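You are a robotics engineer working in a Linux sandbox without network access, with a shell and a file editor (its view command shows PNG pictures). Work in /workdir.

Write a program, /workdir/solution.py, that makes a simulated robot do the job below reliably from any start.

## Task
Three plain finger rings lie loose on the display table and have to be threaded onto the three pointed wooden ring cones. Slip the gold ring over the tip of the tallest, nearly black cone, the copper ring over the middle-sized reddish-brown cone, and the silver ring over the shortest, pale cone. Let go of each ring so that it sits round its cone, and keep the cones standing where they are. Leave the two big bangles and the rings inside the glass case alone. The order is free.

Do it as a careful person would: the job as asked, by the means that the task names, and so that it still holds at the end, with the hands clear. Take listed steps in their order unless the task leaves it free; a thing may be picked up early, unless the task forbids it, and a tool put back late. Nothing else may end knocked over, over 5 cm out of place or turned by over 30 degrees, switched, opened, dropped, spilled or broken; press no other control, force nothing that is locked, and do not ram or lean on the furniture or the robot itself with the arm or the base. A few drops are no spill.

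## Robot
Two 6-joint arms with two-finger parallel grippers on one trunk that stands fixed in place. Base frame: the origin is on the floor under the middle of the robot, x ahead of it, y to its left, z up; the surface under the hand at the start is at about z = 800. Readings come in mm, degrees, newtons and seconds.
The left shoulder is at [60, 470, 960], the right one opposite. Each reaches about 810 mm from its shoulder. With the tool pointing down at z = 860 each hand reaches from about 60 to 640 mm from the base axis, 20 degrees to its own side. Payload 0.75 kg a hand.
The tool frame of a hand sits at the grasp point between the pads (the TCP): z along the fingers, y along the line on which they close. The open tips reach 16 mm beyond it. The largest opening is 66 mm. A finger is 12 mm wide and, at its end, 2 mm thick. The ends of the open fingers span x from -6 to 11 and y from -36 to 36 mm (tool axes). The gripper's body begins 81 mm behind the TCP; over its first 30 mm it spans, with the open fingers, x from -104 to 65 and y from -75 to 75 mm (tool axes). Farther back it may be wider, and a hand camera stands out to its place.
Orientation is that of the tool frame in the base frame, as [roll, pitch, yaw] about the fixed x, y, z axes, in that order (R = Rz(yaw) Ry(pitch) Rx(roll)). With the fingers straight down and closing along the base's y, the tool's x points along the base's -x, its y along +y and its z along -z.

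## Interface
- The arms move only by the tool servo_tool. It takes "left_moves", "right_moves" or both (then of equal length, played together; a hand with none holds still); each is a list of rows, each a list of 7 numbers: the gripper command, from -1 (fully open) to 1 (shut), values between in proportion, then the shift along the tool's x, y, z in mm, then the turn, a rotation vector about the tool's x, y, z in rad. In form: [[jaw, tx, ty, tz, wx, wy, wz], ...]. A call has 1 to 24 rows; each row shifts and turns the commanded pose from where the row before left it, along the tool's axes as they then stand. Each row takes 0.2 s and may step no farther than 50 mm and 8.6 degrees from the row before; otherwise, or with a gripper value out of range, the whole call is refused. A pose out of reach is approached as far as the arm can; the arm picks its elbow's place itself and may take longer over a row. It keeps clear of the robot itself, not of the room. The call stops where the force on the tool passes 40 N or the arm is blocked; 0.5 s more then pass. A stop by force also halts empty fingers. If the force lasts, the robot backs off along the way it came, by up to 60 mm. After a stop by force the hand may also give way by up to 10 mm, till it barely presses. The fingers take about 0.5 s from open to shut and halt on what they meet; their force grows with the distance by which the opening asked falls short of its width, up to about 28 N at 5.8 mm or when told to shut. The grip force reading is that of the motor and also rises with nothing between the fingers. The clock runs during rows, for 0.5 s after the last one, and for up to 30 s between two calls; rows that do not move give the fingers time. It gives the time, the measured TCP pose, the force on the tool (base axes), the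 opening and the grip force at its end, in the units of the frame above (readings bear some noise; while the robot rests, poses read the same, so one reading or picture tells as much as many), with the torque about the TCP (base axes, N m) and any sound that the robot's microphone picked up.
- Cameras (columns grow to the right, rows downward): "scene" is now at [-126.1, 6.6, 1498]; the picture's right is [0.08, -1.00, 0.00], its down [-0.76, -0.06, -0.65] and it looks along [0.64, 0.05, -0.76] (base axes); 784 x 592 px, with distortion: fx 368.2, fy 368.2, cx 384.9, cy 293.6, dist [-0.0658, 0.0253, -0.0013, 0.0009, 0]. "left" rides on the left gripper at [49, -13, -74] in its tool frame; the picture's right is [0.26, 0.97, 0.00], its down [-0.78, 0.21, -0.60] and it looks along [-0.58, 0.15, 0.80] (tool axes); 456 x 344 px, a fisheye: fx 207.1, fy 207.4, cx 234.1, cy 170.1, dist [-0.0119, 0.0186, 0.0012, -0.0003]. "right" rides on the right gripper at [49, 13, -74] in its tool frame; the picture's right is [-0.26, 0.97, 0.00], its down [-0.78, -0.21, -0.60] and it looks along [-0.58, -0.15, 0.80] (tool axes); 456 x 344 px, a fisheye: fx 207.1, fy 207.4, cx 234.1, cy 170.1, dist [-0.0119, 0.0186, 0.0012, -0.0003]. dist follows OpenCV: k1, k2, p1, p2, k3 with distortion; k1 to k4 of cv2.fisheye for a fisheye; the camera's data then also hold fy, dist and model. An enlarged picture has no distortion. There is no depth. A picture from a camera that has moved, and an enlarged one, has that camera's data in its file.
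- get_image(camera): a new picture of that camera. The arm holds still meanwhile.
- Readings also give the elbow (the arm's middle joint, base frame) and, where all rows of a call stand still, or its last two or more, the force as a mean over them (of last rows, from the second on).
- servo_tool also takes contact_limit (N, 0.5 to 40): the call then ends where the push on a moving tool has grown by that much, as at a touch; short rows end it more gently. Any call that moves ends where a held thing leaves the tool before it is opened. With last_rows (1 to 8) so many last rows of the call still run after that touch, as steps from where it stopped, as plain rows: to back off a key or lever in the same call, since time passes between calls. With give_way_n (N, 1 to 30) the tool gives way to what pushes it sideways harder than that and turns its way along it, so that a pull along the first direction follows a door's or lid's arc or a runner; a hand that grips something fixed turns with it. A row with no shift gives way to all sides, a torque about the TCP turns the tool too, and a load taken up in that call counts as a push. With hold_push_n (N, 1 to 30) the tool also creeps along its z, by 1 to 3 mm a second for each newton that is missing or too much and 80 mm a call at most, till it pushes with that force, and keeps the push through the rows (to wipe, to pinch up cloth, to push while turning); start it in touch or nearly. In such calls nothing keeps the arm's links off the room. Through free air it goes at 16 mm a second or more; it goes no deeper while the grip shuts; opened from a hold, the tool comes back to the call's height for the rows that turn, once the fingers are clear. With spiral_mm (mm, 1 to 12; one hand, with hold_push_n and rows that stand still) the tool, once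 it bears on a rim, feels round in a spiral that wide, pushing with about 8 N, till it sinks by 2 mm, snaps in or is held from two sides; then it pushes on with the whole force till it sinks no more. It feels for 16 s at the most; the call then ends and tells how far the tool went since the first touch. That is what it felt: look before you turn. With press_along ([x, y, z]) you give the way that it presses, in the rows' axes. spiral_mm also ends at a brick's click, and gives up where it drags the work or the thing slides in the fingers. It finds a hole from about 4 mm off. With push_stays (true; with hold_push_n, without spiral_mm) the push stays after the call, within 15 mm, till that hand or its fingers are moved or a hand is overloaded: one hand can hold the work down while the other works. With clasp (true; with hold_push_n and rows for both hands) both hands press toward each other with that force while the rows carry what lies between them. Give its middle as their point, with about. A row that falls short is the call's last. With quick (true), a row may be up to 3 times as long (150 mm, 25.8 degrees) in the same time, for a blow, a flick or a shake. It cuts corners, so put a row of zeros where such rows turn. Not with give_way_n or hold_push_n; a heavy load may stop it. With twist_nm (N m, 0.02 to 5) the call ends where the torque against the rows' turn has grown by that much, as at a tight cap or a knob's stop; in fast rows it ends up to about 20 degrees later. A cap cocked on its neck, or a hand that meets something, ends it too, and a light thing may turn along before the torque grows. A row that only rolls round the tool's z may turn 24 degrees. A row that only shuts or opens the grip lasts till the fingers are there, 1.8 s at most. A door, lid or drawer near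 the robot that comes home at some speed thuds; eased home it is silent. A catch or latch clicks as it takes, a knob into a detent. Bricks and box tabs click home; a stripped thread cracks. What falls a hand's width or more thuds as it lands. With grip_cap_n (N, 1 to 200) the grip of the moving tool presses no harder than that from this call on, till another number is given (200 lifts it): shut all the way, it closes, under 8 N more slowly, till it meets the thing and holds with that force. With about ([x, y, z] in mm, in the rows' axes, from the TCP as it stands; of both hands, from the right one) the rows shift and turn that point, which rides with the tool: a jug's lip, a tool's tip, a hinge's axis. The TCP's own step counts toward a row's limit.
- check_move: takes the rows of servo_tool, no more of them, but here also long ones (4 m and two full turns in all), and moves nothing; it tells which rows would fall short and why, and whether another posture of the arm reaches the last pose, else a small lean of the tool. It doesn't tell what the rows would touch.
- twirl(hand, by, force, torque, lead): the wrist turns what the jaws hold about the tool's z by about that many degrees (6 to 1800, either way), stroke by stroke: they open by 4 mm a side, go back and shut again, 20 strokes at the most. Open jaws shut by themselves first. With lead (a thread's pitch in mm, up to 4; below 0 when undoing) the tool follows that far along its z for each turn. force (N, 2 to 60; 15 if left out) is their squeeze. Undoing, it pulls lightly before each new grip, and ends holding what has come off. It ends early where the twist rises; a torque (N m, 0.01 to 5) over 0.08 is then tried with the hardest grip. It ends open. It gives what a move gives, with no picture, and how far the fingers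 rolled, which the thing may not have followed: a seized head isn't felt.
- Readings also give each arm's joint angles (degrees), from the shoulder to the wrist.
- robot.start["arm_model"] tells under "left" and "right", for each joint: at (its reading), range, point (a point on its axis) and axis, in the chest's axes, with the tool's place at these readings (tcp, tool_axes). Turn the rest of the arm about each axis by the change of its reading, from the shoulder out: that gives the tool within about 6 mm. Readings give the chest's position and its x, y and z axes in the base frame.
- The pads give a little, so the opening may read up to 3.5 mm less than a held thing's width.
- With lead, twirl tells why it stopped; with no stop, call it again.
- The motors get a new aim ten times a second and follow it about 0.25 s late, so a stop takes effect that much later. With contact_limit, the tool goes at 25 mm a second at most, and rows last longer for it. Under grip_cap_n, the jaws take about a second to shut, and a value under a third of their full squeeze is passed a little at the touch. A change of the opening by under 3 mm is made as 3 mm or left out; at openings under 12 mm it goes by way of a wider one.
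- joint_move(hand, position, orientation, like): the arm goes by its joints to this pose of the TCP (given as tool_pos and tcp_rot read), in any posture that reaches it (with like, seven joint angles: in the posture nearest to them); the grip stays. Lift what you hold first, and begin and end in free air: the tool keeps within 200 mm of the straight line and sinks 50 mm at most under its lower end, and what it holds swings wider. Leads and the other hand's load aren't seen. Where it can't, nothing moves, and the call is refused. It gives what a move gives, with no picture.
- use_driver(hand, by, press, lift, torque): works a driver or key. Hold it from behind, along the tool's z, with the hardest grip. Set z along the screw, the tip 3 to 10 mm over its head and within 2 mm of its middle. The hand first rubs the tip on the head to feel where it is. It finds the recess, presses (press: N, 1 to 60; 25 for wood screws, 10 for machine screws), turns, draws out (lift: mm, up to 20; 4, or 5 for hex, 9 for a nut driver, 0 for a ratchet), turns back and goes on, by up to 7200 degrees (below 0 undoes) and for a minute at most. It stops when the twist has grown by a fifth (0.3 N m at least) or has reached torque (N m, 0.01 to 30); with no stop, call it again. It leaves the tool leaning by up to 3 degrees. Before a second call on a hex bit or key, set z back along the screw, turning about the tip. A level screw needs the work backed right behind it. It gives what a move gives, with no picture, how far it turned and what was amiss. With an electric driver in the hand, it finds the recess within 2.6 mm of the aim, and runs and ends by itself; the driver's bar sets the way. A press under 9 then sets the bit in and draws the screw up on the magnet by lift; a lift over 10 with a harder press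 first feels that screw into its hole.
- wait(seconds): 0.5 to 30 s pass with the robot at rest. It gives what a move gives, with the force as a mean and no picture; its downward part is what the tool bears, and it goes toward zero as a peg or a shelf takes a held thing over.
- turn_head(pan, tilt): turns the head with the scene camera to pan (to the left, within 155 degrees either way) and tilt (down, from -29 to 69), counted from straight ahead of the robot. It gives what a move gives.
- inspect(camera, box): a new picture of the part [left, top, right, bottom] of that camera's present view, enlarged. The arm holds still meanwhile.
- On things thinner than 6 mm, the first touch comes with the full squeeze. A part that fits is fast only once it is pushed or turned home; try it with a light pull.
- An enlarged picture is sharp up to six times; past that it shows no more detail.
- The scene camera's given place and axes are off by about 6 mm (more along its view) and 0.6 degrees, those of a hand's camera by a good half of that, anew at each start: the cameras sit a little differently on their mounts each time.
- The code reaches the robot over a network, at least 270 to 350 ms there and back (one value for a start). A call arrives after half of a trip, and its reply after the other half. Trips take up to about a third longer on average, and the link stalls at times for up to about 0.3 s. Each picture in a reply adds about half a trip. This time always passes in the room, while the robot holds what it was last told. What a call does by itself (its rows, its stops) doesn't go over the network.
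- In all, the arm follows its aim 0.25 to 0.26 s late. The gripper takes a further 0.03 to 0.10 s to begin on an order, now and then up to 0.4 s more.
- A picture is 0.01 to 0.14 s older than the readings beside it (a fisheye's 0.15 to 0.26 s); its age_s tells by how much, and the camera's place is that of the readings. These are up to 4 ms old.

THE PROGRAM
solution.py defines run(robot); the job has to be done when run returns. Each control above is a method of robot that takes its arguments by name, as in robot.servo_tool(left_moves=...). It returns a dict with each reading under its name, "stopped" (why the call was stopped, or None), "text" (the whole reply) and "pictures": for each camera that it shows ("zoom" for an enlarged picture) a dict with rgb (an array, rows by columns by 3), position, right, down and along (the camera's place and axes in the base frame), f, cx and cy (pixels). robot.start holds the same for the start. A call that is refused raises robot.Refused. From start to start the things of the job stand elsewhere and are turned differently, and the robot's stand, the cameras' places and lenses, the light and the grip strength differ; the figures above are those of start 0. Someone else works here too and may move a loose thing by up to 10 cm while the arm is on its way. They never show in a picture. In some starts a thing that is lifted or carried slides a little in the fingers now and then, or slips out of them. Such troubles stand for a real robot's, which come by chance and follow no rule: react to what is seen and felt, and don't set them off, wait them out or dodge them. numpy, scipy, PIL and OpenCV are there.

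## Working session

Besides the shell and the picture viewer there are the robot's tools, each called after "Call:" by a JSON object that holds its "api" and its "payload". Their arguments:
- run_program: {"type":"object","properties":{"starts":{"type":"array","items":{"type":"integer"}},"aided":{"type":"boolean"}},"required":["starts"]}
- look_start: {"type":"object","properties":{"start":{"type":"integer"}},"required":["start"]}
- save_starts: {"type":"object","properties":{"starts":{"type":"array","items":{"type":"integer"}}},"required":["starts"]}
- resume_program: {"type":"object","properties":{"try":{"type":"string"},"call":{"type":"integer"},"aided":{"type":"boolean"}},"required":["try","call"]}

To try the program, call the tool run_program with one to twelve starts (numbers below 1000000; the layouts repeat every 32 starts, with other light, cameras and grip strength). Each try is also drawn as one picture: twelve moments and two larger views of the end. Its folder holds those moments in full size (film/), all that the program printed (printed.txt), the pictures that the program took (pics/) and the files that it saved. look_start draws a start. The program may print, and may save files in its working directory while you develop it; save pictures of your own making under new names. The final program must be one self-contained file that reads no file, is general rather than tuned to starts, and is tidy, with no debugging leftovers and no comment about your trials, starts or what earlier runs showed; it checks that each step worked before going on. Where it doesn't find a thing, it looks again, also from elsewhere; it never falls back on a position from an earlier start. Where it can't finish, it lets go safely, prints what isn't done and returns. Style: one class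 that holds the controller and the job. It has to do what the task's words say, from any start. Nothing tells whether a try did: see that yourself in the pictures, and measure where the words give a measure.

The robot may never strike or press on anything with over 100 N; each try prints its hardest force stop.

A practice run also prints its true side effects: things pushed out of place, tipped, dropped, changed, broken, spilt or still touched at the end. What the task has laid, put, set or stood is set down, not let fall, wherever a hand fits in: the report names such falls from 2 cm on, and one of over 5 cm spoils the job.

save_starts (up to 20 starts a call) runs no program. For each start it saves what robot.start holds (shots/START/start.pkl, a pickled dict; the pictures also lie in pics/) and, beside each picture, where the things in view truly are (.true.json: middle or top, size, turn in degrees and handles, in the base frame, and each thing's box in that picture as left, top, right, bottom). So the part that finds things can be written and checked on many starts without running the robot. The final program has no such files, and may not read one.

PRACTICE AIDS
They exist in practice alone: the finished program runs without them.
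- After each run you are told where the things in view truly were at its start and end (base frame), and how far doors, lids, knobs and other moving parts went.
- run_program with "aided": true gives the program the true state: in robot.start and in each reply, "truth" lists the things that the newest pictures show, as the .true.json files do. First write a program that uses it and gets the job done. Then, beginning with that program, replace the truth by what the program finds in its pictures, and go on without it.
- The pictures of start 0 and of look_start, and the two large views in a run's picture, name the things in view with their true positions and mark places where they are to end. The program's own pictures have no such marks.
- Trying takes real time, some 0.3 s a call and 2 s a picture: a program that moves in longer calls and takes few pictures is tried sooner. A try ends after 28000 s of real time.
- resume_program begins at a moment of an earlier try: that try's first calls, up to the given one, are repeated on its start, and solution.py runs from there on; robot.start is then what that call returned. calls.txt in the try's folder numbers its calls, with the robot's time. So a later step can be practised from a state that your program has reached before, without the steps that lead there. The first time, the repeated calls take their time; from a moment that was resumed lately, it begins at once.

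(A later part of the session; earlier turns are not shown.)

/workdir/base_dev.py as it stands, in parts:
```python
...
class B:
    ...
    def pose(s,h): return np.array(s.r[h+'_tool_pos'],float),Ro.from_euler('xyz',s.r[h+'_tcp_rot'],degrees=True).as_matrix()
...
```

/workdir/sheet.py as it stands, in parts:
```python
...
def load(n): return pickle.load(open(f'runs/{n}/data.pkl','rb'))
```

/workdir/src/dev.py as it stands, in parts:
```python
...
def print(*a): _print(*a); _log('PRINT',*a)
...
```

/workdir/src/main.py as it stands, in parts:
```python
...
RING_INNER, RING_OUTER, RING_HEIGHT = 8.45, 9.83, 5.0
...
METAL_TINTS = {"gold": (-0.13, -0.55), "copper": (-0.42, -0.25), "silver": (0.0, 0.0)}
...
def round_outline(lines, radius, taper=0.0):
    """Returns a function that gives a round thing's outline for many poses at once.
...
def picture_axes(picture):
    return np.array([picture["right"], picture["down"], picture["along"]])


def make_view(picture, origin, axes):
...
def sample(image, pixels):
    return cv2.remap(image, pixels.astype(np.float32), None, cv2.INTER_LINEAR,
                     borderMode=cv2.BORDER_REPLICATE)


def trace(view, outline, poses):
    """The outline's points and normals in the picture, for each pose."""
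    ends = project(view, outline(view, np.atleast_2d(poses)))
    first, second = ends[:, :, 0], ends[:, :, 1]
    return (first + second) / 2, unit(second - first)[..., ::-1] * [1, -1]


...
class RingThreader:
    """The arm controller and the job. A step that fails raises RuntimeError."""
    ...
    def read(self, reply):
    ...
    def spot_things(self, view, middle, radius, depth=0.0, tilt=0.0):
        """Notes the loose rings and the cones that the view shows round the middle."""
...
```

```bash
cd /workdir && wc -l src/*.py && cat src/main.py
```

```text
  106 src/ctl0.py
   60 src/dev.py
  723 src/main.py
   65 src/vis0.py
  954 total
"""Threads three finger rings onto their display cones.

The head camera finds the rings and cones. The hand camera then measures each
one against the fingertips by fitting its known outline to the picture's edges.
Lengths are in mm. A pose is [x, y, z, a, b]: a point on a round thing's axis
(a ring's top, a cone's foot) and the axis direction (a, b, 1).
"""
from types import SimpleNamespace

import cv2
import numpy as np
from scipy.spatial.transform import Rotation

# The things of the job.
TABLE_Z = 800.0
RING_INNER, RING_OUTER, RING_HEIGHT = 8.45, 9.83, 5.0
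CONE_FOOT, CONE_TIP = 16.8, 2.97
CONE_HEIGHTS = {"gold": 85.0, "copper": 70.0, "silver": 50.0}
# How each metal tints what it mirrors: log of green/red and of blue/green.
METAL_TINTS = {"gold": (-0.13, -0.55), "copper": (-0.42, -0.25), "silver": (0.0, 0.0)}

# The hand, in tool axes.
MAX_OPENING, WORK_OPENING, GRIP_FORCE = 66.0, 36.0, 15.0
GRIP = np.array([4.3, 0.0, 13.5])
FINGER_CORNERS = np.array([[-9.5, 2.3, -9], [-0.5, -0.15, 16], [9.1, -0.1, 16],
                           [9.1, 2.3, 16], [12.25, 8.45, 1]])
HAND_BOXES = np.array([  # lower and upper corners: fingers (4), camera, rail, bracket
    [[-5, -28, 6], [12, 28, 16]], [[-9, -37, -6], [14, 37, 6]],
    [[-14, -46, -20], [17, 46, -6]], [[-26, -54, -81], [26, 54, -20]],
    [[36, -32, -111], [70, 32, -62]], [[-40, -75, -200], [40, 75, -81]],
    [[-104, -30, -200], [-40, 30, -81]]], float)

# The arms. A moving joint trails its command by sag + direction * friction.
JOINTS = [0, 1, 3, 4, 5, 6]
FRICTION = np.radians([0.12, 0.85, 0.35, 0.08, 0.25, 0.1])
LAG_DRIFT = np.radians([[0.15, 0.05], [0.45, 0.25], [0.35, 0.25],
                        [0.15, 0.04], [0.2, 0.1], [0.15, 0.05]])
LAG_NOISE = np.radians([0.1, 0.15, 0.2, 0.15, 0.2, 0.15])
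WRIST_LENGTH, WRIST_REACH = 200.0, (190.0, 580.0)
TRAVEL_Z = TABLE_Z + 125.0
UP = np.array([0.0, 0.0, 1.0])


def unit(v):
    return v / (np.linalg.norm(v, axis=-1, keepdims=True) + 1e-9)


def turn(vector):
    return Rotation.from_rotvec(vector).as_matrix()


def turn_vector(matrix):
    return Rotation.from_matrix(matrix).as_rotvec()


def tool_axes(heading, lean):
    """Fingers down, closing level, their tips leaning out toward the heading (rad)."""
    return turn(UP * heading) @ turn([0, -lean, 0]) @ np.diag([-1.0, 1.0, -1.0])


def at_height(point, z):
    return np.array([point[0], point[1], z])


def upright(point):
    return np.r_[point, 0.0, 0.0]


def axis_of(pose):
    return unit(np.concatenate([pose[..., 3:], np.ones_like(pose[..., :1])], -1))


def grid(radius, step, first=0):
    """Pose changes that fill a disc in two neighbouring entries of the pose."""
    ticks = np.arange(-int(radius / step), int(radius / step) + 1) * step
    disc = np.stack(np.meshgrid(ticks, ticks), -1).reshape(-1, 2)
    disc = disc[np.linalg.norm(disc, axis=1) <= radius + step / 2]
    return np.pad(disc, ((0, 0), (first, 3 - first)))


def pieces(start, end, count):
    """A line cut into short pieces, each given by its two ends."""
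    points = np.linspace(start, end, count + 1)
    return np.stack([points[:-1], points[1:]], 1)


def round_outline(lines, radius, taper=0.0):
    """Returns a function that gives a round thing's outline for many poses at once.

    The ends of the lines are [radius, height, angle, limb]. Angles count from
    the side that faces the camera; limb is a share of the silhouette's angle.
    """
    parts = np.vstack([pieces(*line) for line in lines])
    middles = parts.mean(1, keepdims=True)
    r, h, angle, limb = np.moveaxis(middles + 0.1 * (parts - middles), -1, 0).astype(np.float32)

    def outline(view, poses):
        axis, eye = axis_of(poses), view.origin - poses[:, :3]
        above = (eye * axis).sum(1)
        aside = eye - above[:, None] * axis
        front = unit(aside)
        rim = (radius - taper * above) / (np.linalg.norm(aside, axis=1) + 1e-9)
        swing = angle + limb * np.arccos(np.clip(rim, -1, 0.9)).astype(np.float32)[:, None, None]
        local = np.stack(np.broadcast_arrays(r * np.cos(swing), r * np.sin(swing), h), -1)
        frame = np.stack([front, np.cross(axis, front), axis], 1)
        return (local.reshape(len(poses), -1, 3) @ frame + poses[:, None, :3]).reshape(local.shape)
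    return outline


def ring_outline(detail=12):
    return round_outline(
        [([RING_OUTER, 0, -np.pi, 0], [RING_OUTER, 0, np.pi, 0], 4 * detail),
         ([RING_INNER, 0, -np.pi, 0], [RING_INNER, 0, np.pi, 0], 4 * detail),
         ([RING_OUTER, -RING_HEIGHT, 0, -0.7], [RING_OUTER, -RING_HEIGHT, 0, 0.7], detail)],
        RING_OUTER)


def worn_ring_outline():
    """The front of a ring, which is all that a cone inside it is sure to leave in sight."""
    return round_outline([([RING_OUTER, z, 0, -1], [RING_OUTER, z, 0, 1], 16)
                          for z in (0, -RING_HEIGHT)], RING_OUTER)


def cone_outline(height, detail=12, foot_only=False):
    lines = [([CONE_FOOT, 0, 0, -1], [CONE_FOOT, 0, 0, 1], 3 * detail),
             ([CONE_TIP, height, -np.pi, 0], [CONE_TIP, height, np.pi, 0], 2 * detail)]
    lines += [([CONE_FOOT, 0, 0, s], [CONE_TIP, height, 0, s], 2 * detail) for s in (-1, 1)]
    return round_outline(lines[:1] if foot_only else lines, CONE_FOOT,
                         (CONE_FOOT - CONE_TIP) / height)


def finger_outline(opening):
    corners = FINGER_CORNERS + [0, opening / 2, 0] - GRIP
    finger = np.vstack([pieces(corners[i], corners[i + 1], 12)[1:-1] for i in (0, 1, 3)])
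    both = np.vstack([finger, finger * [1, -1, 1]])
    return lambda view, poses: both + poses[:, None, None, :3]


def seat_height(height, radius=RING_INNER):
    """How far above its foot a cone has narrowed to this radius."""
    return height * (CONE_FOOT - radius) / (CONE_FOOT - CONE_TIP)


def picture_axes(picture):
    return np.array([picture["right"], picture["down"], picture["along"]])


def make_view(picture, origin, axes):
    rgb = cv2.GaussianBlur(picture["rgb"].astype(np.float32), (0, 0), 1.0)
    dy, dx = np.gradient(np.log(rgb + 20), axis=(0, 1))
    edges = np.dstack([(dx * dx - dy * dy).sum(2), (2 * dx * dy).sum(2),
                       (dx * dx + dy * dy).sum(2)])
    return SimpleNamespace(rgb=rgb, edges=edges, origin=origin, axes=axes, f=picture["f"],
                           centre=np.array([picture["cx"], picture["cy"]]))


def project(view, points):
    local = (points.reshape(-1, 3) - view.origin) @ view.axes.T
    return (view.centre + view.f * local[:, :2] / local[:, 2:]).reshape(*points.shape[:-1], 2)


def pixels_per_mm(view, point):
    return view.f / ((point[:3] - view.origin) @ view.axes[2])


def sample(image, pixels):
    return cv2.remap(image, pixels.astype(np.float32), None, cv2.INTER_LINEAR,
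                     borderMode=cv2.BORDER_REPLICATE)


def trace(view, outline, poses):
    """The outline's points and normals in the picture, for each pose."""
    ends = project(view, outline(view, np.atleast_2d(poses)))
    first, second = ends[:, :, 0], ends[:, :, 1]
    return (first + second) / 2, unit(second - first)[..., ::-1] * [1, -1]


def agreement(view, outline, poses, blur):
    """For each pose, how well the edges within about blur mm run along the outline."""
    sigma = max(0.5, blur * pixels_per_mm(view, poses.mean(0)))
    edges = cv2.GaussianBlur(view.edges, (0, 0), sigma)
    field = edges[..., :2] / (edges[..., 2:] + 6e-4 / (1 + sigma))
    field[[0, -1]] = field[:, [0, -1]] = 0
    scores = []
    for batch in np.array_split(poses, len(poses) // 1000 + 1):
        points, normals = trace(view, outline, batch)
        found, nx, ny = sample(field, points), normals[..., 0], normals[..., 1]
        scores.append((found[..., 0] * (nx * nx - ny * ny) + found[..., 1] * 2 * nx * ny).mean(1))
    return np.concatenate(scores)


def search(view, outline, pose, changes, blur, depth=0.0):
    """The best of the changed poses, each also tried up to depth nearer and farther."""
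    sight = pose[:3] - view.origin
    steps = int(np.ceil(depth / (0.02 * np.linalg.norm(sight))))
    poses = np.vstack([pose + changes + upright(0.02 * k * sight)
                       for k in range(-steps, steps + 1)])
    return poses[np.argmax(agreement(view, outline, poses, blur))]


def nearest_edges(view, points, normals, reach):
    """The strongest edge near each point along its normal, and how clear it is (0 to 1)."""
    offsets = np.arange(-reach - 1, reach + 1.01, 0.5)
    colours = sample(view.rgb, points[:, None] + offsets[:, None] * normals[:, None])
    slope = np.linalg.norm(colours[:, 2:] - colours[:, :-2], axis=2)
    peaks = (slope[:, 1:-1] > slope[:, :-2]) & (slope[:, 1:-1] >= slope[:, 2:])
    contrast = peaks * slope[:, 1:-1] / (colours[:, 2:-2].mean(2) + 20)
    best = np.argmax(contrast * np.exp(-(offsets[2:-2] / reach) ** 2), axis=1)
    rows = np.arange(len(best))
    before, top, after = (slope[rows, best + k] for k in range(3))
    shift = 0.25 * (before - after) / np.minimum(before - 2 * top + after, -1e-6)
    offset = offsets[best + 2] + np.clip(shift, -0.25, 0.25)
    return points + offset[:, None] * normals, np.clip(contrast[rows, best] / 0.03 - 0.5, 0, 1)


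def fit(view, outline, guess, spread):
    """Fits the outline to the edges; returns its pose and the share that lies on edges."""
    pose, spread, scale = guess, np.array(spread) + 1e-6, pixels_per_mm(view, guess)
    for reach in np.maximum(2.0, scale * np.array([1.0, 0.8, 0.6, 0.4, 0.3])):
        points, normals = trace(view, outline, np.vstack([pose, pose + np.eye(5) * 1e-3]))
        edges, clarity = nearest_edges(view, points[0], normals[0], reach)
        misses = ((points - edges) * normals[0]).sum(2)
        miss, slopes = misses[0], (misses[1:] - misses[0]).T * spread / 1e-3
        step = np.zeros(5)
        for limit in reach * np.array([1, 0.5, 0.3, 0.3]):
            weighted = slopes.T * clarity / (1 + ((miss + slopes @ step) / limit) ** 2) ** 2
            step = -np.linalg.solve(weighted @ slopes + np.eye(5),
                                    weighted @ miss + (pose - guess) / spread)
        pose = pose + step * spread
    return pose, np.mean(clarity * (np.abs(miss + slopes @ step) < 0.5 * reach))


def fit_ring(view, guess, radius, depth=0.0, tilt=0.0):
    outline = ring_outline()
    pose = search(view, ring_outline(4), guess, grid(radius, 1.2), 0.6)
    pose = search(view, outline, pose, grid(2.1, 0.3), 0.1, depth)
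    return fit(view, outline, pose, [3, 3, depth, tilt, tilt])


def fit_cone(view, guess, height, radius, depth=0.0, tilt=0.0):
    outline = cone_outline(height)
    pose = search(view, cone_outline(height, 8, tilt > 0), guess, grid(radius, 1.2), 0.5, depth)
    pose = search(view, outline, pose, grid(tilt, 0.8 / height, first=3), 0.4)
    return fit(view, outline, pose, [3, 3, depth, 0.01 + tilt / 4, 0.01 + tilt / 4])


def likely_places(view, outline, poses, count):
    """Up to count separate poses at which the outline fits well, the best first."""
    scores, places = agreement(view, outline, poses, 1.0), []
    while len(places) < count and scores.max() > 0.35:
        places.append(poses[np.argmax(scores)])
        scores[np.linalg.norm(poses - places[-1], axis=1) < 18] = 0
    return places


def ring_tint(view, pose):
    """The colour of a ring's outer wall against that of the table which it mirrors."""
    tones = []
    for radius, z in ((RING_OUTER, -RING_HEIGHT / 2), (RING_OUTER + 3, -RING_HEIGHT)):
        band = round_outline([([radius, z, -0.8, 0], [radius, z, 0.8, 0], 30)], RING_OUTER)
        tones.append(np.diff(np.log(sample(view.rgb, trace(view, band, pose)[0])[0] + 4)))
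    return np.median(tones[0] - tones[1], axis=0)


def ring_metal(view, pose):
    """The metal whose tint is nearest to the ring's, and how far from it the ring's is."""
    tint = ring_tint(view, pose)
    misses = {metal: np.linalg.norm(tint - value) for metal, value in METAL_TINTS.items()}
    return min(misses.items(), key=lambda item: item[1])


def worn_ring_score(view, foot, height):
    """How clearly a ring shows round the cone at about the height where it comes to rest."""
    seat = upright(foot + UP * (seat_height(height) + RING_HEIGHT))
    changes = (grid(2.0, 0.5)[:, None] + grid(0.4, 0.1, first=3)).reshape(-1, 5)
    poses = np.vstack([seat + changes + upright(UP * z) for z in (-3, 0, 3, 6)])
    return agreement(view, worn_ring_outline(), poses, 0.15).max()


def clutter_round(view, ring):
    """Places near a ring where the picture shows something other than the bare table."""
    offsets = grid(50, 3)[:, :3]
    points = at_height(ring, TABLE_Z) + offsets[np.linalg.norm(offsets, axis=1) > 18]
    tones = np.log(sample(view.rgb, project(view, points)[None])[0] + 10)
    tones -= np.median(tones, axis=0)
    return points[(np.ptp(tones, axis=1) > 0.3) | (tones.mean(1) < -0.9)]


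def clearance(grip, axes, balls):
    """The least gap between the hand and some balls, given as rows of x, y, z, radius."""
    local = ((balls[:, :3] - grip) @ axes + GRIP)[:, None]
    outside = np.maximum(HAND_BOXES[:, 0] - local, local - HAND_BOXES[:, 1])
    gaps = np.linalg.norm(np.maximum(outside, 0), axis=2) + np.minimum(outside.max(2), 0)
    return np.min(gaps - balls[:, 3:], initial=100.0)


def forward(arm, angles):
    """The TCP, the tool's axes and the Jacobian at these joint angles."""
    rotation, shift, axes, points = np.eye(3), np.zeros(3), [], []
    for axis, point, angle in zip(arm.joint_axes, arm.joint_points, angles - arm.model_angles):
        axes.append(rotation @ axis)
        points.append(rotation @ point + shift)
        step = turn(axis * angle)
        rotation, shift = rotation @ step, shift + rotation @ (point - step @ point)
    tcp = rotation @ arm.model_tcp + shift
    return tcp, rotation @ arm.model_axes, np.hstack([np.cross(axes, tcp - points), axes]).T


def inverse(arm, grip, axes, angles):
    """The joint angles near the given ones that bring the fingertips to this pose."""
    for _ in range(30):
        tcp, now, jacobian = forward(arm, angles)
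        error = np.r_[grip - axes @ GRIP - tcp, turn_vector(axes @ now.T)]
        if np.abs(error).max() < 1e-5:
            return angles
        step = np.linalg.solve(jacobian, error)
        angles = angles + step / max(1.0, np.abs(step).max() / 0.2)
    raise RuntimeError(f"the {arm.name} arm cannot reach {np.round(grip)}")


def heading_to(arm, point):
    return np.arctan2(point[1] - arm.shoulder[1], point[0] - arm.shoulder[0])


def tilt_error(arm, grip):
    """Turns the hand's axes as read into its true ones. It swings round with the arm."""
    return turn(turn(UP * heading_to(arm, grip)) @ arm.tilt)


class RingThreader:
    """The arm controller and the job. A step that fails raises RuntimeError."""

    def __init__(self, robot):
        self.robot = robot
        self.head = robot.start["pictures"]["scene"]
< truncated lines 342-438 >
...arm.angles + step / 2, arm.angles + step], learn)

    def reach(self, arm, goal, axes, pace, tolerance):
        self.glide(arm, goal, axes, pace)
        for _ in range(4):
            miss = np.linalg.norm(goal - arm.grip)
            if miss < tolerance:
                break
            if miss > 5:
                self.glide(arm, goal, axes, 4)
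            else:
                self.nudge(arm, goal)

    def set_opening(self, arm, opening):
        arm.opening = opening
        self.play(arm, [arm.command] * 5)

    def rise(self, arm):
        if arm.grip[2] < TRAVEL_Z - 8:
            self.reach(arm, at_height(arm.grip, TRAVEL_Z), arm.axes, 10, 6)

    def travel(self, arm, goal, axes):
        """Goes to the goal above the cones, never winding the wrist up the long way."""
        self.rise(arm)
        if np.linalg.norm(turn_vector(axes @ arm.axes.T)) > 1.7:
            midway = (arm.grip + goal) / 2
            self.glide(arm, midway, tool_axes(heading_to(arm, midway), np.arccos(-axes[2, 2])))
        self.glide(arm, goal, axes)

    def park(self):
        """Takes both hands to the sides, out of the head camera's and each other's way."""
        for arm in self.arms:
            if not arm.parked:
                self.travel(arm, arm.shoulder + [240, 0, 70], tool_axes(0, 0))
                arm.parked = True

    # Looking.

    def zoom(self, camera, lens, origin, axes, point, radius):
        """An enlarged view of what lies within the radius of the point."""
        local = axes @ (point - origin)
        matrix = np.array([[lens["f"], 0, lens["cx"]],
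                           [0, lens.get("fy", lens["f"]), lens["cy"]], [0, 0, 1]])
        model = cv2.fisheye if lens.get("model") == "fisheye" else cv2
        pixel = model.projectPoints(local[None, None], np.zeros(3), np.zeros(3), matrix,
                                    np.array(lens.get("dist", np.zeros(4)), float))[0].ravel()
        size = np.array(lens["rgb"].shape[1::-1])
        half = min(lens["f"] * radius / np.linalg.norm(local) / size[0], 0.5) * size
        pixel = np.clip(pixel, half, size - half)
        box = np.rint(np.r_[pixel - half, pixel + half]).astype(int).tolist()
        picture = self.robot.inspect(camera=camera, box=box)["pictures"]["zoom"]
        return make_view(picture, origin, axes)

    def head_view(self, point, radius):
        return self.zoom("scene", self.head, self.head["position"], picture_axes(self.head),
                         point, radius)

    def hand_view(self, arm, point, radius):
        return self.zoom(arm.name, arm.lens, arm.grip + arm.axes @ arm.eye,
                         arm.eye_axes @ arm.axes.T, point, radius)

    def calibrate_camera(self, arm):
        """Measures where the hand camera truly sits by looking at the fingertips."""
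        view = self.zoom(arm.name, arm.lens, arm.eye, arm.eye_axes, np.zeros(3), arm.width / 2 + 28)
        outline = finger_outline(arm.width)
        pose = search(view, outline, np.zeros(5), grid(10, 0.5), 0.3, 16)
        pose, support = fit(view, outline, pose, [5, 5, 5, 0, 0])
        if support > 0.7:
            arm.eye, arm.calibrated = arm.eye - pose[:3], True

    def level_by(self, arm, pose):
        """Learns the hand's tilt error from a thing on the table; returns where that is."""
        correction = np.cross(axis_of(pose), UP)
        arm.tilt = arm.tilt + correction @ turn(UP * heading_to(arm, arm.grip))
        arm.axes = turn(correction) @ arm.axes
        return arm.grip + turn(correction) @ (pose[:3] - arm.grip)

    def spot_things(self, view, middle, radius, depth=0.0, tilt=0.0):
        """Notes the loose rings and the cones that the view shows round the middle."""
        places = upright(middle) + grid(radius, 2.0)
        for place in likely_places(view, ring_outline(3), places + upright(UP * RING_HEIGHT), 5):
            pose, support = fit_ring(view, place, 2, depth)
            metal, miss = ring_metal(view, pose)
            known, score = self.rings.get(metal), support - miss
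            if support > 0.6 and metal not in self.done and (not known or score > known.score):
                self.rings[metal] = SimpleNamespace(place=pose[:3], score=score,
                                                    clutter=clutter_round(view, pose))
        typical = cone_outline(np.mean(list(CONE_HEIGHTS.values())), 3)
        for place in likely_places(view, typical, places, 5):
            fits = {metal: fit_cone(view, place, height, 10, depth, tilt)
                    for metal, height in CONE_HEIGHTS.items()}
            metal, (pose, score) = max(fits.items(), key=lambda item: item[1][1])
            known = self.cones.get(metal)
            if score > 0.55 and (not known or score > known.score):
                self.cones[metal] = SimpleNamespace(place=pose[:3], score=score)

    def all_found(self, held):
        return all(metal in self.cones and (metal in self.rings or metal in self.done | {held})
                   for metal in CONE_HEIGHTS)

    def survey(self, held=None):
        """Finds everything anew, first with the head camera, then with those on the hands."""
        self.park()
        self.rings, self.cones = {}, {}
        for y in (-440, -220, 0, 220, 440):
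            middle = np.array([390, y, TABLE_Z])
            self.spot_things(self.head_view(middle, 220), middle, 215)
        for arm in self.arms:
            for x, y in ((330, 400), (330, 220), (330, 50), (440, 130), (470, 330)):
                if self.all_found(held) or arm.opening == 0:
                    break
                middle = np.array([x, np.sign(arm.shoulder[1]) * y, TABLE_Z])
                self.travel(arm, middle + UP * 170, tool_axes(heading_to(arm, middle), 0.2))
                self.spot_things(self.hand_view(arm, middle, 130), middle, 150, 12, 0.2)
            self.park()

    def ring_is_on(self, metal):
        foot, height = self.cones[metal].place, CONE_HEIGHTS[metal]
        view = self.head_view(foot + UP * height / 2, 90)
        pose, support = fit_cone(view, upright(foot), height, 30)
        return support > 0.45 and worn_ring_score(view, pose[:3], height) > 0.6

    # Planning.

    def best_posture(self, arm, grip, lean, cones, clutter):
        """The cost and axes of the heading that is in reach and keeps clearest of things."""
        balls = np.array([[*(self.cones[metal].place + UP * share * CONE_HEIGHTS[metal]),
                           CONE_FOOT + share * (CONE_TIP - CONE_FOOT)]
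                          for metal in cones for share in np.linspace(0, 1, 12)]).reshape(-1, 4)
        low_things = np.c_[clutter + UP * 12, np.full(len(clutter), 2.0)]
        options = [(np.inf, None)]
        for twist in np.radians(np.arange(-120, 121, 10)):
            axes = tool_axes(heading_to(arm, grip) + twist, lean)
            wrist = grip - axes @ (GRIP + UP * WRIST_LENGTH) - arm.shoulder
            spans = np.linalg.norm([wrist, wrist + UP * (TRAVEL_Z - grip[2])], axis=1)
            gap = clearance(grip, axes, balls)
            if WRIST_REACH[0] < spans.min() and spans.max() < WRIST_REACH[1] and gap > 2:
                cost = (abs(twist) + 0.02 * max(0, 25 - gap) ** 2
                        + 0.2 * max(0, 8 - clearance(grip, axes, low_things))
                        + 0.02 * max(0, spans.max() - WRIST_REACH[1] + 30))
                options.append((cost, axes))
        return min(options, key=lambda option: option[0])

    def posture_at_cone(self, arm, metal, lean):
        seat = self.cones[metal].place + UP * seat_height(CONE_HEIGHTS[metal])
        return self.best_posture(arm, seat, lean, set(self.cones) - {metal}, np.zeros((0, 3)))

    def plan(self, metal):
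        """Picks an arm, and one lean for both ends of the trip so that the ring stays level."""
        ring, options = self.rings[metal], []
        for arm in self.arms:
            for lean in np.radians(np.arange(0, 46, 5)):
                cost, axes = self.best_posture(arm, ring.place - UP * RING_HEIGHT / 2, lean,
                                               self.cones, ring.clutter)
                cost += self.posture_at_cone(arm, metal, lean)[0] + 4 * lean
                options.append((cost, arm, lean, axes))
        cost, arm, lean, axes = min(options, key=lambda option: option[0])
        if np.isinf(cost):
            raise RuntimeError("no arm gets at both the ring and its cone")
        return arm, lean, axes

    # The job.

    def sight_ring(self, arm, place, radius):
        """Where the top of the ring that lies near this place is, by the hand camera."""
        near = arm.grip[2] - place[2] < 40
        view = self.hand_view(arm, place, radius + 18)
        pose, support = fit_ring(view, upright(place), radius, min(radius, 14), 0.1 * near)
        if support < 0.55:
            raise RuntimeError("the ring is not where it was seen")
        return view, pose

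    def pick(self, arm, metal, lean, axes):
        """Comes down on the ring in stages, measuring it anew at each, and lifts it."""
        place = self.rings[metal].place + arm.offset
        arm.opening = WORK_OPENING
        self.travel(arm, at_height(place, TRAVEL_Z), axes)
        for radius, height in ((40, 60), (16, 22)):
            if not arm.calibrated:
                self.calibrate_camera(arm)
            place = self.sight_ring(arm, place, radius)[1][:3]
            self.reach(arm, place + UP * height, axes, 10, 4)
        view, pose = self.sight_ring(arm, place, 10)
        place, found = self.level_by(arm, pose), ring_metal(view, pose)[0]
        if found in self.rings and np.linalg.norm(place - self.rings[found].place) < 40:
            arm.offset = place - self.rings[found].place
        if found != metal or not arm.calibrated:
            raise RuntimeError("the hand camera does not confirm the ring between the fingers")
        self.straddle(arm, place, lean, axes)
        self.set_opening(arm, 0)
        if not self.holds_ring(arm):
            raise RuntimeError("the fingers missed the ring")
        self.rise(arm)

    def straddle(self, arm, place, lean, axes):
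        """Sets the open fingertips lightly on the table, one on either side of the ring."""
        across, along = axes[:, 1], np.cross(UP, axes[:, 1])
        # A leaning fingertip reaches the table with one corner, so the ring goes nearer to that.
        shift = along * 4 * min(lean / 0.5, 1) + at_height(axes @ UP * RING_HEIGHT / 2, 0)
        drop = -(axes @ (FINGER_CORNERS[2] - GRIP))[2]
        to_stance = UP * (drop - RING_HEIGHT) - shift
        for _ in range(5):
            self.reach(arm, place + to_stance + UP * 10, axes, 4, 1.5)
            place = self.sight_ring(arm, place, 5)[1][:3]
            self.glide(arm, place + to_stance - UP, axes, 2, learn=False)
            for _ in range(4):
                place = self.sight_ring(arm, place, 5)[1][:3]
                miss = arm.grip - place - to_stance
                if abs(miss @ along) > 2 or abs(miss @ across) > 4:
                    break
                if miss[2] < 0.8:
                    arm.last_stance = arm.grip, axes
                    return
                self.nudge(arm, arm.grip - UP * (miss[2] + 1))
        raise RuntimeError("the fingertips did not come down beside the ring")

    def holds_ring(self, arm):
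        return arm.opening == 0 and abs(arm.width - 2 * RING_OUTER + 1) < 3.5

    def sight_held_ring(self, arm):
        """The middle of the held ring, from the fingertips, and its axis, in tool axes."""
        view = self.hand_view(arm, arm.grip, 26)
        pose = upright(arm.grip + UP * RING_HEIGHT / 2)
        along = np.cross(UP, arm.axes[:, 1])[:2]
        changes = np.vstack([grid(9, 1.0) + np.r_[0, 0, 0, along * slope]
                             for slope in np.tan(np.radians(np.arange(-20, 41, 5))) * -1])
        pose = search(view, ring_outline(6), pose, changes, 0.35)
        pose, support = fit_ring(view, pose, 0, 5, 0.2)
        if support < 0.5 or not self.holds_ring(arm):
            raise RuntimeError("the ring does not sit properly in the fingers")
        axis = axis_of(pose)
        return (pose[:3] - axis * RING_HEIGHT / 2 - arm.grip) @ arm.axes, axis @ arm.axes

    def sight_cone(self, arm, foot, height, radius):
        """Where the foot of the cone that stands near this place is, by the hand camera."""
        view = self.hand_view(arm, foot + UP * height * 0.6, radius + 32)
        pose, support = fit_cone(view, upright(foot), height, radius, min(radius, 14),
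                                 min(radius, 22) / height)
        if support < 0.45:
            raise RuntimeError("the cone is not where it was seen")
        return self.level_by(arm, pose)

    def thread(self, arm, metal, lean):
        """Centres the held ring over its cone, lowers it almost to its seat and lets go."""
        height, foot = CONE_HEIGHTS[metal], self.cones[metal].place + arm.offset
        axes = self.posture_at_cone(arm, metal, lean)[1]
        if axes is None:
            raise RuntimeError("the cone is out of reach")
        middle, axis = self.sight_held_ring(arm)
        self.travel(arm, at_height(foot, TRAVEL_Z), axes)
        foot = self.sight_cone(arm, foot, height, 35)
        for _ in range(5):
            self.reach(arm, foot + UP * (height + 16) - axes @ middle, axes, 6, 1.0)
            middle, axis = self.sight_held_ring(arm)
            foot = self.sight_cone(arm, foot, height, 6)
            if np.linalg.norm((arm.grip + arm.axes @ middle - foot)[:2]) < 1.5:
                break
        else:
            raise RuntimeError("the ring does not come to rest over the tip")
        self.glide(arm, foot + UP * (height - 3) - axes @ middle, axes, 3)
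        self.glide(arm, foot + UP * (seat_height(height) + 10) - axes @ middle, axes, 3)
        self.sight_cone(arm, foot, height, 4)
        self.set_opening(arm, WORK_OPENING)
        self.rise(arm)

    def run(self):
        self.park()
        self.robot.turn_head(pan=0, tilt=55)
        self.head = self.robot.get_image(camera="scene")["pictures"]["scene"]
        self.survey()
        for metal in list(CONE_HEIGHTS) * 3:
            if metal in self.done or metal not in self.rings or metal not in self.cones:
                continue
            try:
                arm, lean, axes = self.plan(metal)
                self.pick(arm, metal, lean, axes)
                self.thread(arm, metal, lean)
                self.park()
                if not self.ring_is_on(metal):
                    raise RuntimeError("it does not show on its cone")
                self.done.add(metal)
                print(f"The {metal} ring sits on its cone.")
            except (RuntimeError, self.robot.Refused) as trouble:
                print(f"The {metal} ring: {trouble}.")
                if self.holds_ring(arm):
                    return
                self.survey()
        self.park()


def run(robot):
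    RingThreader(robot).run()
```

```bash
cd /workdir && cat src/dev.py && cat t1.py && cat sheet.py && ls runs
```

```text
# ---- development wrapper ----
import pickle as _pk, sys as _sys, time as _time
np.set_printoptions(precision=1,suppress=True,linewidth=200)
_LOG=[];_FITS=[];_VIEWS=[];_MOVES=[]
def _log(*a): _LOG.append(' '.join(str(x) for x in a))
_print=print
def print(*a): _print(*a); _log('PRINT',*a)
_mv=make_view
def make_view(picture,origin,axes):
    v=_mv(picture,origin,axes); v.id=len(_VIEWS)
    f=_sys._getframe(1); names=[]
    while f: names.append(f.f_code.co_name); f=f.f_back
    _VIEWS.append(dict(pic={k:picture[k] for k in('f','cx','cy')},png=cv2.imencode('.png',picture['rgb'])[1],origin=origin,axes=axes,by=[n for n in names if n not in('w','zoom','hand_view','head_view')][:2])); return v
_fit=fit
def fit(view,outline,guess,spread):
    p,s=_fit(view,outline,guess,spread)
    _FITS.append(dict(view=view.id,pose=p,sup=s,uv=trace(view,outline,p)[0][0],by=_sys._getframe(1).f_code.co_name))
    if _VIEWS[view.id]['by'][0]!='survey' or s>.45: _log('   fit',view.id,_VIEWS[view.id]['by'][0],_FITS[-1]['by'],p[:3],np.degrees(p[3:]),'%.2f'%s)
    return p,s
def _wrapf(name,keep=False):
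    f=globals()[name]
    def w(*a,**k):
        if keep: _VIEWS[a[0].id].setdefault('calls',[]).append((name,a[1:],k))
        r=f(*a,**k)
        if not keep: _log('   ',name,a[0].id,np.round(r,2).tolist())
        return r
    globals()[name]=w
_wrapf('ring_tint');_wrapf('worn_ring_score');_wrapf('fit_cone',True);_wrapf('fit_ring',True)
def _wrap(name,after):
    f=getattr(RingThreader,name,None)
    if f is None: return
    def w(s,*a,**k):
        r=f(s,*a,**k); after(s,r,*a,**k); return r
    setattr(RingThreader,name,w)
_R={}
def _rd(s,r,reply):
    _R['r']=reply
    x=[l for l in reply['text'].split('\n') if not l.startswith(('left_','right_','t:','chest','head','left joints','right joints'))]
    if x: _log('TEXT',reply['t'],x)
_wrap('read',_rd)
def _mvlog(tag):
    def g(s,r,arm,goal,*a,**k):
        by=_sys._getframe(2).f_code.co_name; _MOVES.append((tag,by,a[1:],arm.grip-goal))
        _log(' ',_R['r']['t'],tag,by,arm.name[0],goal,'err',arm.grip-goal,'F',np.array(_R['r'][arm.name+'_wrist_force']).round(),'w',arm.width)
    return g
_wrap('glide',_mvlog('glide'));_wrap('nudge',_mvlog('nudge'))
_wrap('set_opening',lambda s,r,arm,o:_log('  opening',o,arm.width,_R['r'][arm.name+'_finger_force'],arm.grip))
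_wrap('plan',lambda s,r,m:_log('PLAN',m,r[0].name,'lean %.0f'%np.degrees(r[1]),'twist %.0f'%np.degrees(np.arctan2(-r[2][0,1],r[2][1,1])-heading_to(r[0],s.rings[m].place)),'clutter',len(s.rings[m].clutter)))
_wrap('survey',lambda s,r,*a,**k:_log('SURVEY',*[f'{t}{m[0]} {x.place[:2]} {x.score:.2f}' for t,D in(('R',s.rings),('C',s.cones)) for m,x in D.items()]))
_wrap('sight_ring',lambda s,r,arm,*a:_log('   ring-grip',(r[1][:3]-arm.grip)@arm.axes))
_wrap('sight_held_ring',lambda s,r,arm,*a:_log('   HELD',r[0],np.degrees(arm.axes@r[1])[:2]))
_wrap('level_by',lambda s,r,arm,*a:_log('   level',np.degrees(arm.tilt),r,'rel',r-arm.grip))
def run(robot):
    t=_time.process_time()
    try: RingThreader(robot).run()
    finally:
        _log('cpu',_time.process_time()-t)
        open('log.txt','w').write('\n'.join(_LOG)+'\n'); _pk.dump(dict(fits=_FITS,views=_VIEWS,moves=_MOVES),open('data.pkl','wb'))
import sys,time; sys.path.insert(0,'src')
import main as M; from main import *; from sheet import *
np.set_printoptions(precision=2,suppress=True,linewidth=200)
rt=M.ring_tint; ft=M.fit
for st in('006_start1','006_start4','006_start20','006_start23','004_start2','004_start3'):
    d=load(st); s=RingThreader(SimpleNamespace(start=d['start'])); t=time.time(); L=[]
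    def f2(v,o,g,sp):
        r=ft(v,o,g,sp); L.append((sys._getframe(1).f_code.co_name[4],*r[0][:2].round().astype(int).tolist(),round(float(r[1]),2))); return r
    M.fit=f2
    M.ring_tint=lambda v,p:(L.append(L.pop()+tuple(rt(v,p).astype(float).round(2).tolist())),rt(v,p))[1]
    for p,y in zip([p for p in d['pics'] if p['tag']=='tile'],(-450,-150,150,450)):
        v=make_view(p['pic'],p['pic']['position'],picture_axes(p['pic'])); s.spot_things(v,np.array([390,y,800.]),215)
    print(st,'%.1f s'%(time.time()-t),p['pic']['rgb'].shape,pixels_per_mm(v,np.array([390,y,800.])),*[f'{t}{m[0]} {x.place[:2].round()} {x.score:.2f}' for t,D in(('R',s.rings),('C',s.cones)) for m,x in D.items()])
    print('   ',[l[1:] for l in L if l[0]=='r' and l[3]>.45]); print('   ',sorted([l[3] for l in L if l[0]=='c'])[::-1][:14])
    for m in s.rings:
        a,l,ax=s.plan(m); print('    ',m,a.name,round(np.degrees(l)),round(np.degrees(np.arctan2(-ax[0,1],ax[1,1])-heading_to(a,s.rings[m].place))),len(s.rings[m].clutter),end='')
    print()
import pickle,sys,cv2,numpy as np
def sheet(ims,out,cols,h,labels=None):
    o=[]
    for i,a in enumerate(ims):
        a=np.ascontiguousarray(a); w=int(a.shape[1]*h/a.shape[0]); a=cv2.resize(a,(w,h),interpolation=cv2.INTER_AREA if h<a.shape[0] else cv2.INTER_CUBIC)
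        if labels:
            for j,l in enumerate(str(labels[i]).split('\n')): cv2.putText(a,l,(3,12+12*j),0,.4,(255,255,255),1)
        o.append(a)
    W=max(a.shape[1] for a in o); o=[np.pad(a,((0,0),(0,W-a.shape[1]),(0,0))) for a in o]
    while len(o)%cols:o.append(o[0]*0)
    cv2.imwrite(out,np.vstack([np.hstack(o[i:i+cols]) for i in range(0,len(o),cols)])[...,::-1])
def load(n): return pickle.load(open(f'runs/{n}/data.pkl','rb'))
003_start0
004_start1
004_start2
004_start3
005_start1
006_start1
006_start20
006_start23
006_start4
007_start4
```

```bash
cd /workdir && sed -n 336,442p src/main.py
```

```text
        self.arms = [self.describe_arm(name) for name in ("left", "right")]
        self.rings, self.cones, self.done = {}, {}, set()
        self.read(robot.start)
        for arm in self.arms:
            self.reset_command(arm)
            arm.eye = (arm.lens["position"] - arm.grip) @ arm.axes
            arm.eye_axes = picture_axes(arm.lens) @ arm.axes

    # Moving.

    def describe_arm(self, name):
        start = self.robot.start
        model, chest = start["arm_model"][name], np.array(start["chest position"])
        return SimpleNamespace(
            name=name, lens=start["pictures"][name], shoulder=model["point"][1] + chest,
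            joint_points=(model["point"] + chest)[JOINTS],
            joint_axes=unit(np.array(model["axis"])[JOINTS]),
            model_angles=np.radians(model["at"])[JOINTS], model_tcp=model["tcp"] + chest,
            model_axes=turn(turn_vector(np.transpose(model["tool_axes"]))),
            lag=np.c_[np.zeros(6), FRICTION], opening=MAX_OPENING, tilt=np.zeros(3),
            offset=np.zeros(3), calibrated=False, parked=False)

    def read(self, reply):
        for arm in self.arms:
            axes = Rotation.from_euler("xyz", reply[arm.name + "_tcp_rot"], degrees=True).as_matrix()
            angles = np.radians(reply[arm.name + "_joint angles"])[JOINTS]
            arm.grip = reply[arm.name + "_tool_pos"] + axes @ GRIP
            arm.axes = tilt_error(arm, arm.grip) @ axes
            arm.width = reply[arm.name + "_width"]
            # The pose is read more finely than the joints, unless the elbow is nearly straight.
            arm.angles = inverse(arm, arm.grip, axes, angles) if angles[2] > 0.5 else angles

    def reset_command(self, arm):
        """Takes the command to be where the arm stands; the next move shows the true sag."""
        arm.command = arm.angles
        arm.lag_doubt = np.array([np.diag(drift ** 2) for drift in LAG_DRIFT * [3, 1]])

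    def play(self, arm, commands):
        """Sends joint commands as rows of tool steps."""
        poses = [forward(arm, angles) for angles in [arm.command, *commands]]
        jaw = 1 - 2 * arm.opening / MAX_OPENING
        rows = [np.r_[jaw, (tcp - start) @ before, turn_vector(before.T @ axes)].tolist()
                for (start, before, _), (tcp, axes, _) in zip(poses, poses[1:])]
        arm.parked = False
        for first in range(0, len(rows), 24):
            moves = {arm.name + "_moves": rows[first:first + 24]}
            reply = self.robot.servo_tool(**moves, grip_cap_n=GRIP_FORCE)
            self.read(reply)
            arm.command = commands[first:first + 24][-1]
            if reply["stopped"]:
                self.reset_command(arm)
                raise RuntimeError(f"the {arm.name} arm was stopped: {reply['stopped']}")

    def follow(self, arm, path, learn=True):
        """Moves along a joint path, with each joint's command leading it by its lag."""
        start, anchor, way, commands = arm.angles, arm.angles, np.zeros(6), []
        for before, angles in zip([start, *path], path):
            moved = np.abs(angles - anchor) > 7e-4
            new_way = np.where(moved, np.sign(angles - anchor), way)
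            lead = arm.lag[:, 0] + new_way * arm.lag[:, 1]
            if not commands or np.any(new_way[1:3] != way[1:3]):
                commands.append(before + lead)
            commands.append(angles + lead)
            anchor, way = np.where(moved, angles, anchor), new_way
        self.play(arm, commands + commands[-1:] * 2)
        if learn:
            self.learn_lag(arm, way, np.abs(arm.angles - start)[1:3].max())

    def learn_lag(self, arm, way, travel):
        """One Kalman step per joint on its sag and friction, which drift with the posture."""
        for j, seen in enumerate(arm.command - arm.angles):
            doubt = arm.lag_doubt[j] + np.diag(LAG_DRIFT[j] ** 2) * min(travel + 0.02, 1)
            row = np.array([1, way[j]]) * abs(way[j])
            gain = doubt @ row / (row @ doubt @ row + LAG_NOISE[j] ** 2)
            arm.lag[j] += gain * (seen - row @ arm.lag[j])
            arm.lag_doubt[j] = doubt - np.outer(gain, row @ doubt)

    def glide(self, arm, goal, axes, pace=28.0, learn=True):
        """Takes the fingertips straight to the goal, easing in and out; pace is mm a row."""
        swing = turn_vector(axes @ arm.axes.T)
        rows = max(np.linalg.norm(goal - arm.grip) / pace, np.linalg.norm(swing) / 0.11)
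        path = [arm.angles]
        for t in np.linspace(0, 1, int(1.5 * rows) + 3)[1:]:
            share = t * t * (3 - 2 * t)
            grip = arm.grip + share * (goal - arm.grip)
            as_read = tilt_error(arm, grip).T @ turn(swing * share) @ arm.axes
            path.append(inverse(arm, grip, as_read, path[-1]))
        self.follow(arm, path[1:], learn)

    def nudge(self, arm, goal, learn=True):
        """A small shift that leaves the shoulder, which sticks the most, at rest."""
        jacobian, free = forward(arm, arm.angles)[2], [0, 2, 4]
        levers = (jacobian[:3] + np.cross(jacobian[3:].T, arm.axes @ GRIP).T)[:, free]
        turns = np.linalg.solve(levers, goal - arm.grip)
        step = np.zeros(6)
        step[free] = turns * (np.abs(turns) * np.linalg.norm(levers, axis=0) > 0.5)
        self.follow(arm, [arm.angles + step / 2, arm.angles + step], learn)

    def reach(self, arm, goal, axes, pace, tolerance):
        self.glide(arm, goal, axes, pace)
        for _ in range(4):
            miss = np.linalg.norm(goal - arm.grip)
            if miss < tolerance:
                break
            if miss > 5:
                self.glide(arm, goal, axes, 4)
            else:
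```

View /workdir/start0/pics/000_scene.png

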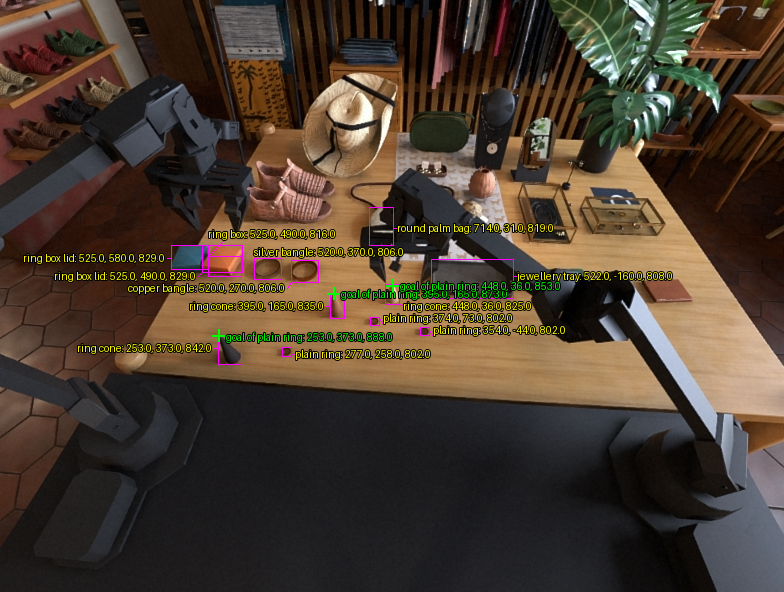

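```bash
cd /workdir && python - <<'E'
s=open('src/main.py').read()
s=s.replace('''{"gold": (-0.13, -0.55), "copper": (-0.42, -0.25), "silver": (0.0, 0.0)}''','''{"gold": (-0.18, -0.75), "copper": (-0.40, -0.53), "silver": (-0.01, -0.04)}''')
s=s.replace('''misses = {metal: np.linalg.norm(tint - value) for metal, value in METAL_TINTS.items()}''','''misses = {metal: np.linalg.norm((tint - value) * [1.4, 0.7])
              for metal, value in METAL_TINTS.items()}''')
s=s.replace('''def worn_ring_score(''','''def lies_on_wood(view, pose):
    circle = round_outline([([16, -RING_HEIGHT, -np.pi, 0], [16, -RING_HEIGHT, np.pi, 0], 40)], 16)
    red, _, blue = sample(view.rgb, trace(view, circle, pose)[0])[0].T + 4
    return np.median(np.log(red / blue)) > 0.3


def worn_ring_score(''')
s=s.replace('''            if support > 0.6 and metal not in self.done and (not known or score > known.score):''','''            loose = support > 0.55 and lies_on_wood(view, pose) and metal not in self.done
            if loose and (not known or score > known.score):''')
open('src/main.py','w').write(s)
E
cat > t2.py <<'E'
import sys,time; sys.path.insert(0,'src')
import main as M; from main import *; from sheet import *
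def w(view,pose):
    circle = round_outline([([16, -RING_HEIGHT, -np.pi, 0], [16, -RING_HEIGHT, np.pi, 0], 40)], 16)
    red, _, blue = sample(view.rgb, trace(view, circle, pose)[0])[0].T + 4
    print(pose[:2].round(),'%.2f'%np.median(np.log(red / blue)),end='; '); return True
M.lies_on_wood=w
for st in('006_start1','006_start4','006_start20','006_start23','004_start2','004_start3'):
    d=load(st); s=RingThreader(SimpleNamespace(start=d['start']))
    for p,y in zip([p for p in d['pics'] if p['tag']=='tile'],(-450,-150,150,450)):
        v=make_view(p['pic'],p['pic']['position'],picture_axes(p['pic'])); s.spot_things(v,np.array([390,y,800.]),215)
    print()
E
python t2.py; cat src/main.py src/dev.py > solution.py
```

```text
[ 529. -522.] 0.25; [264.   1.] 0.86; [ 253. -119.] 0.86; [264.   1.] 0.86; [391.  47.] 0.85; 
[ 260. -325.] 0.67; [ 264. -174.] 0.76; [ 260. -325.] 0.67; [273.  90.] 0.90; 
[ 338. -331.] 0.77; [ 566. -568.] 0.24; [348. -24.] 0.96; [ 338. -331.] 0.77; [348. -24.] 0.96; [287. 158.] 0.90; 
[ 275. -393.] 0.75; [ 521. -465.] 0.23; [ 312. -175.] 0.88; [247.  43.] 0.91; 
[ 289. -379.] 0.59; [ 247. -130.] 0.73; [378. 154.] 0.99; 
[277.  29.] 0.80; [290. -30.] 0.78; [277.  29.] 0.80; [275. 241.] 0.85; [290. -30.] 0.78; 
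```

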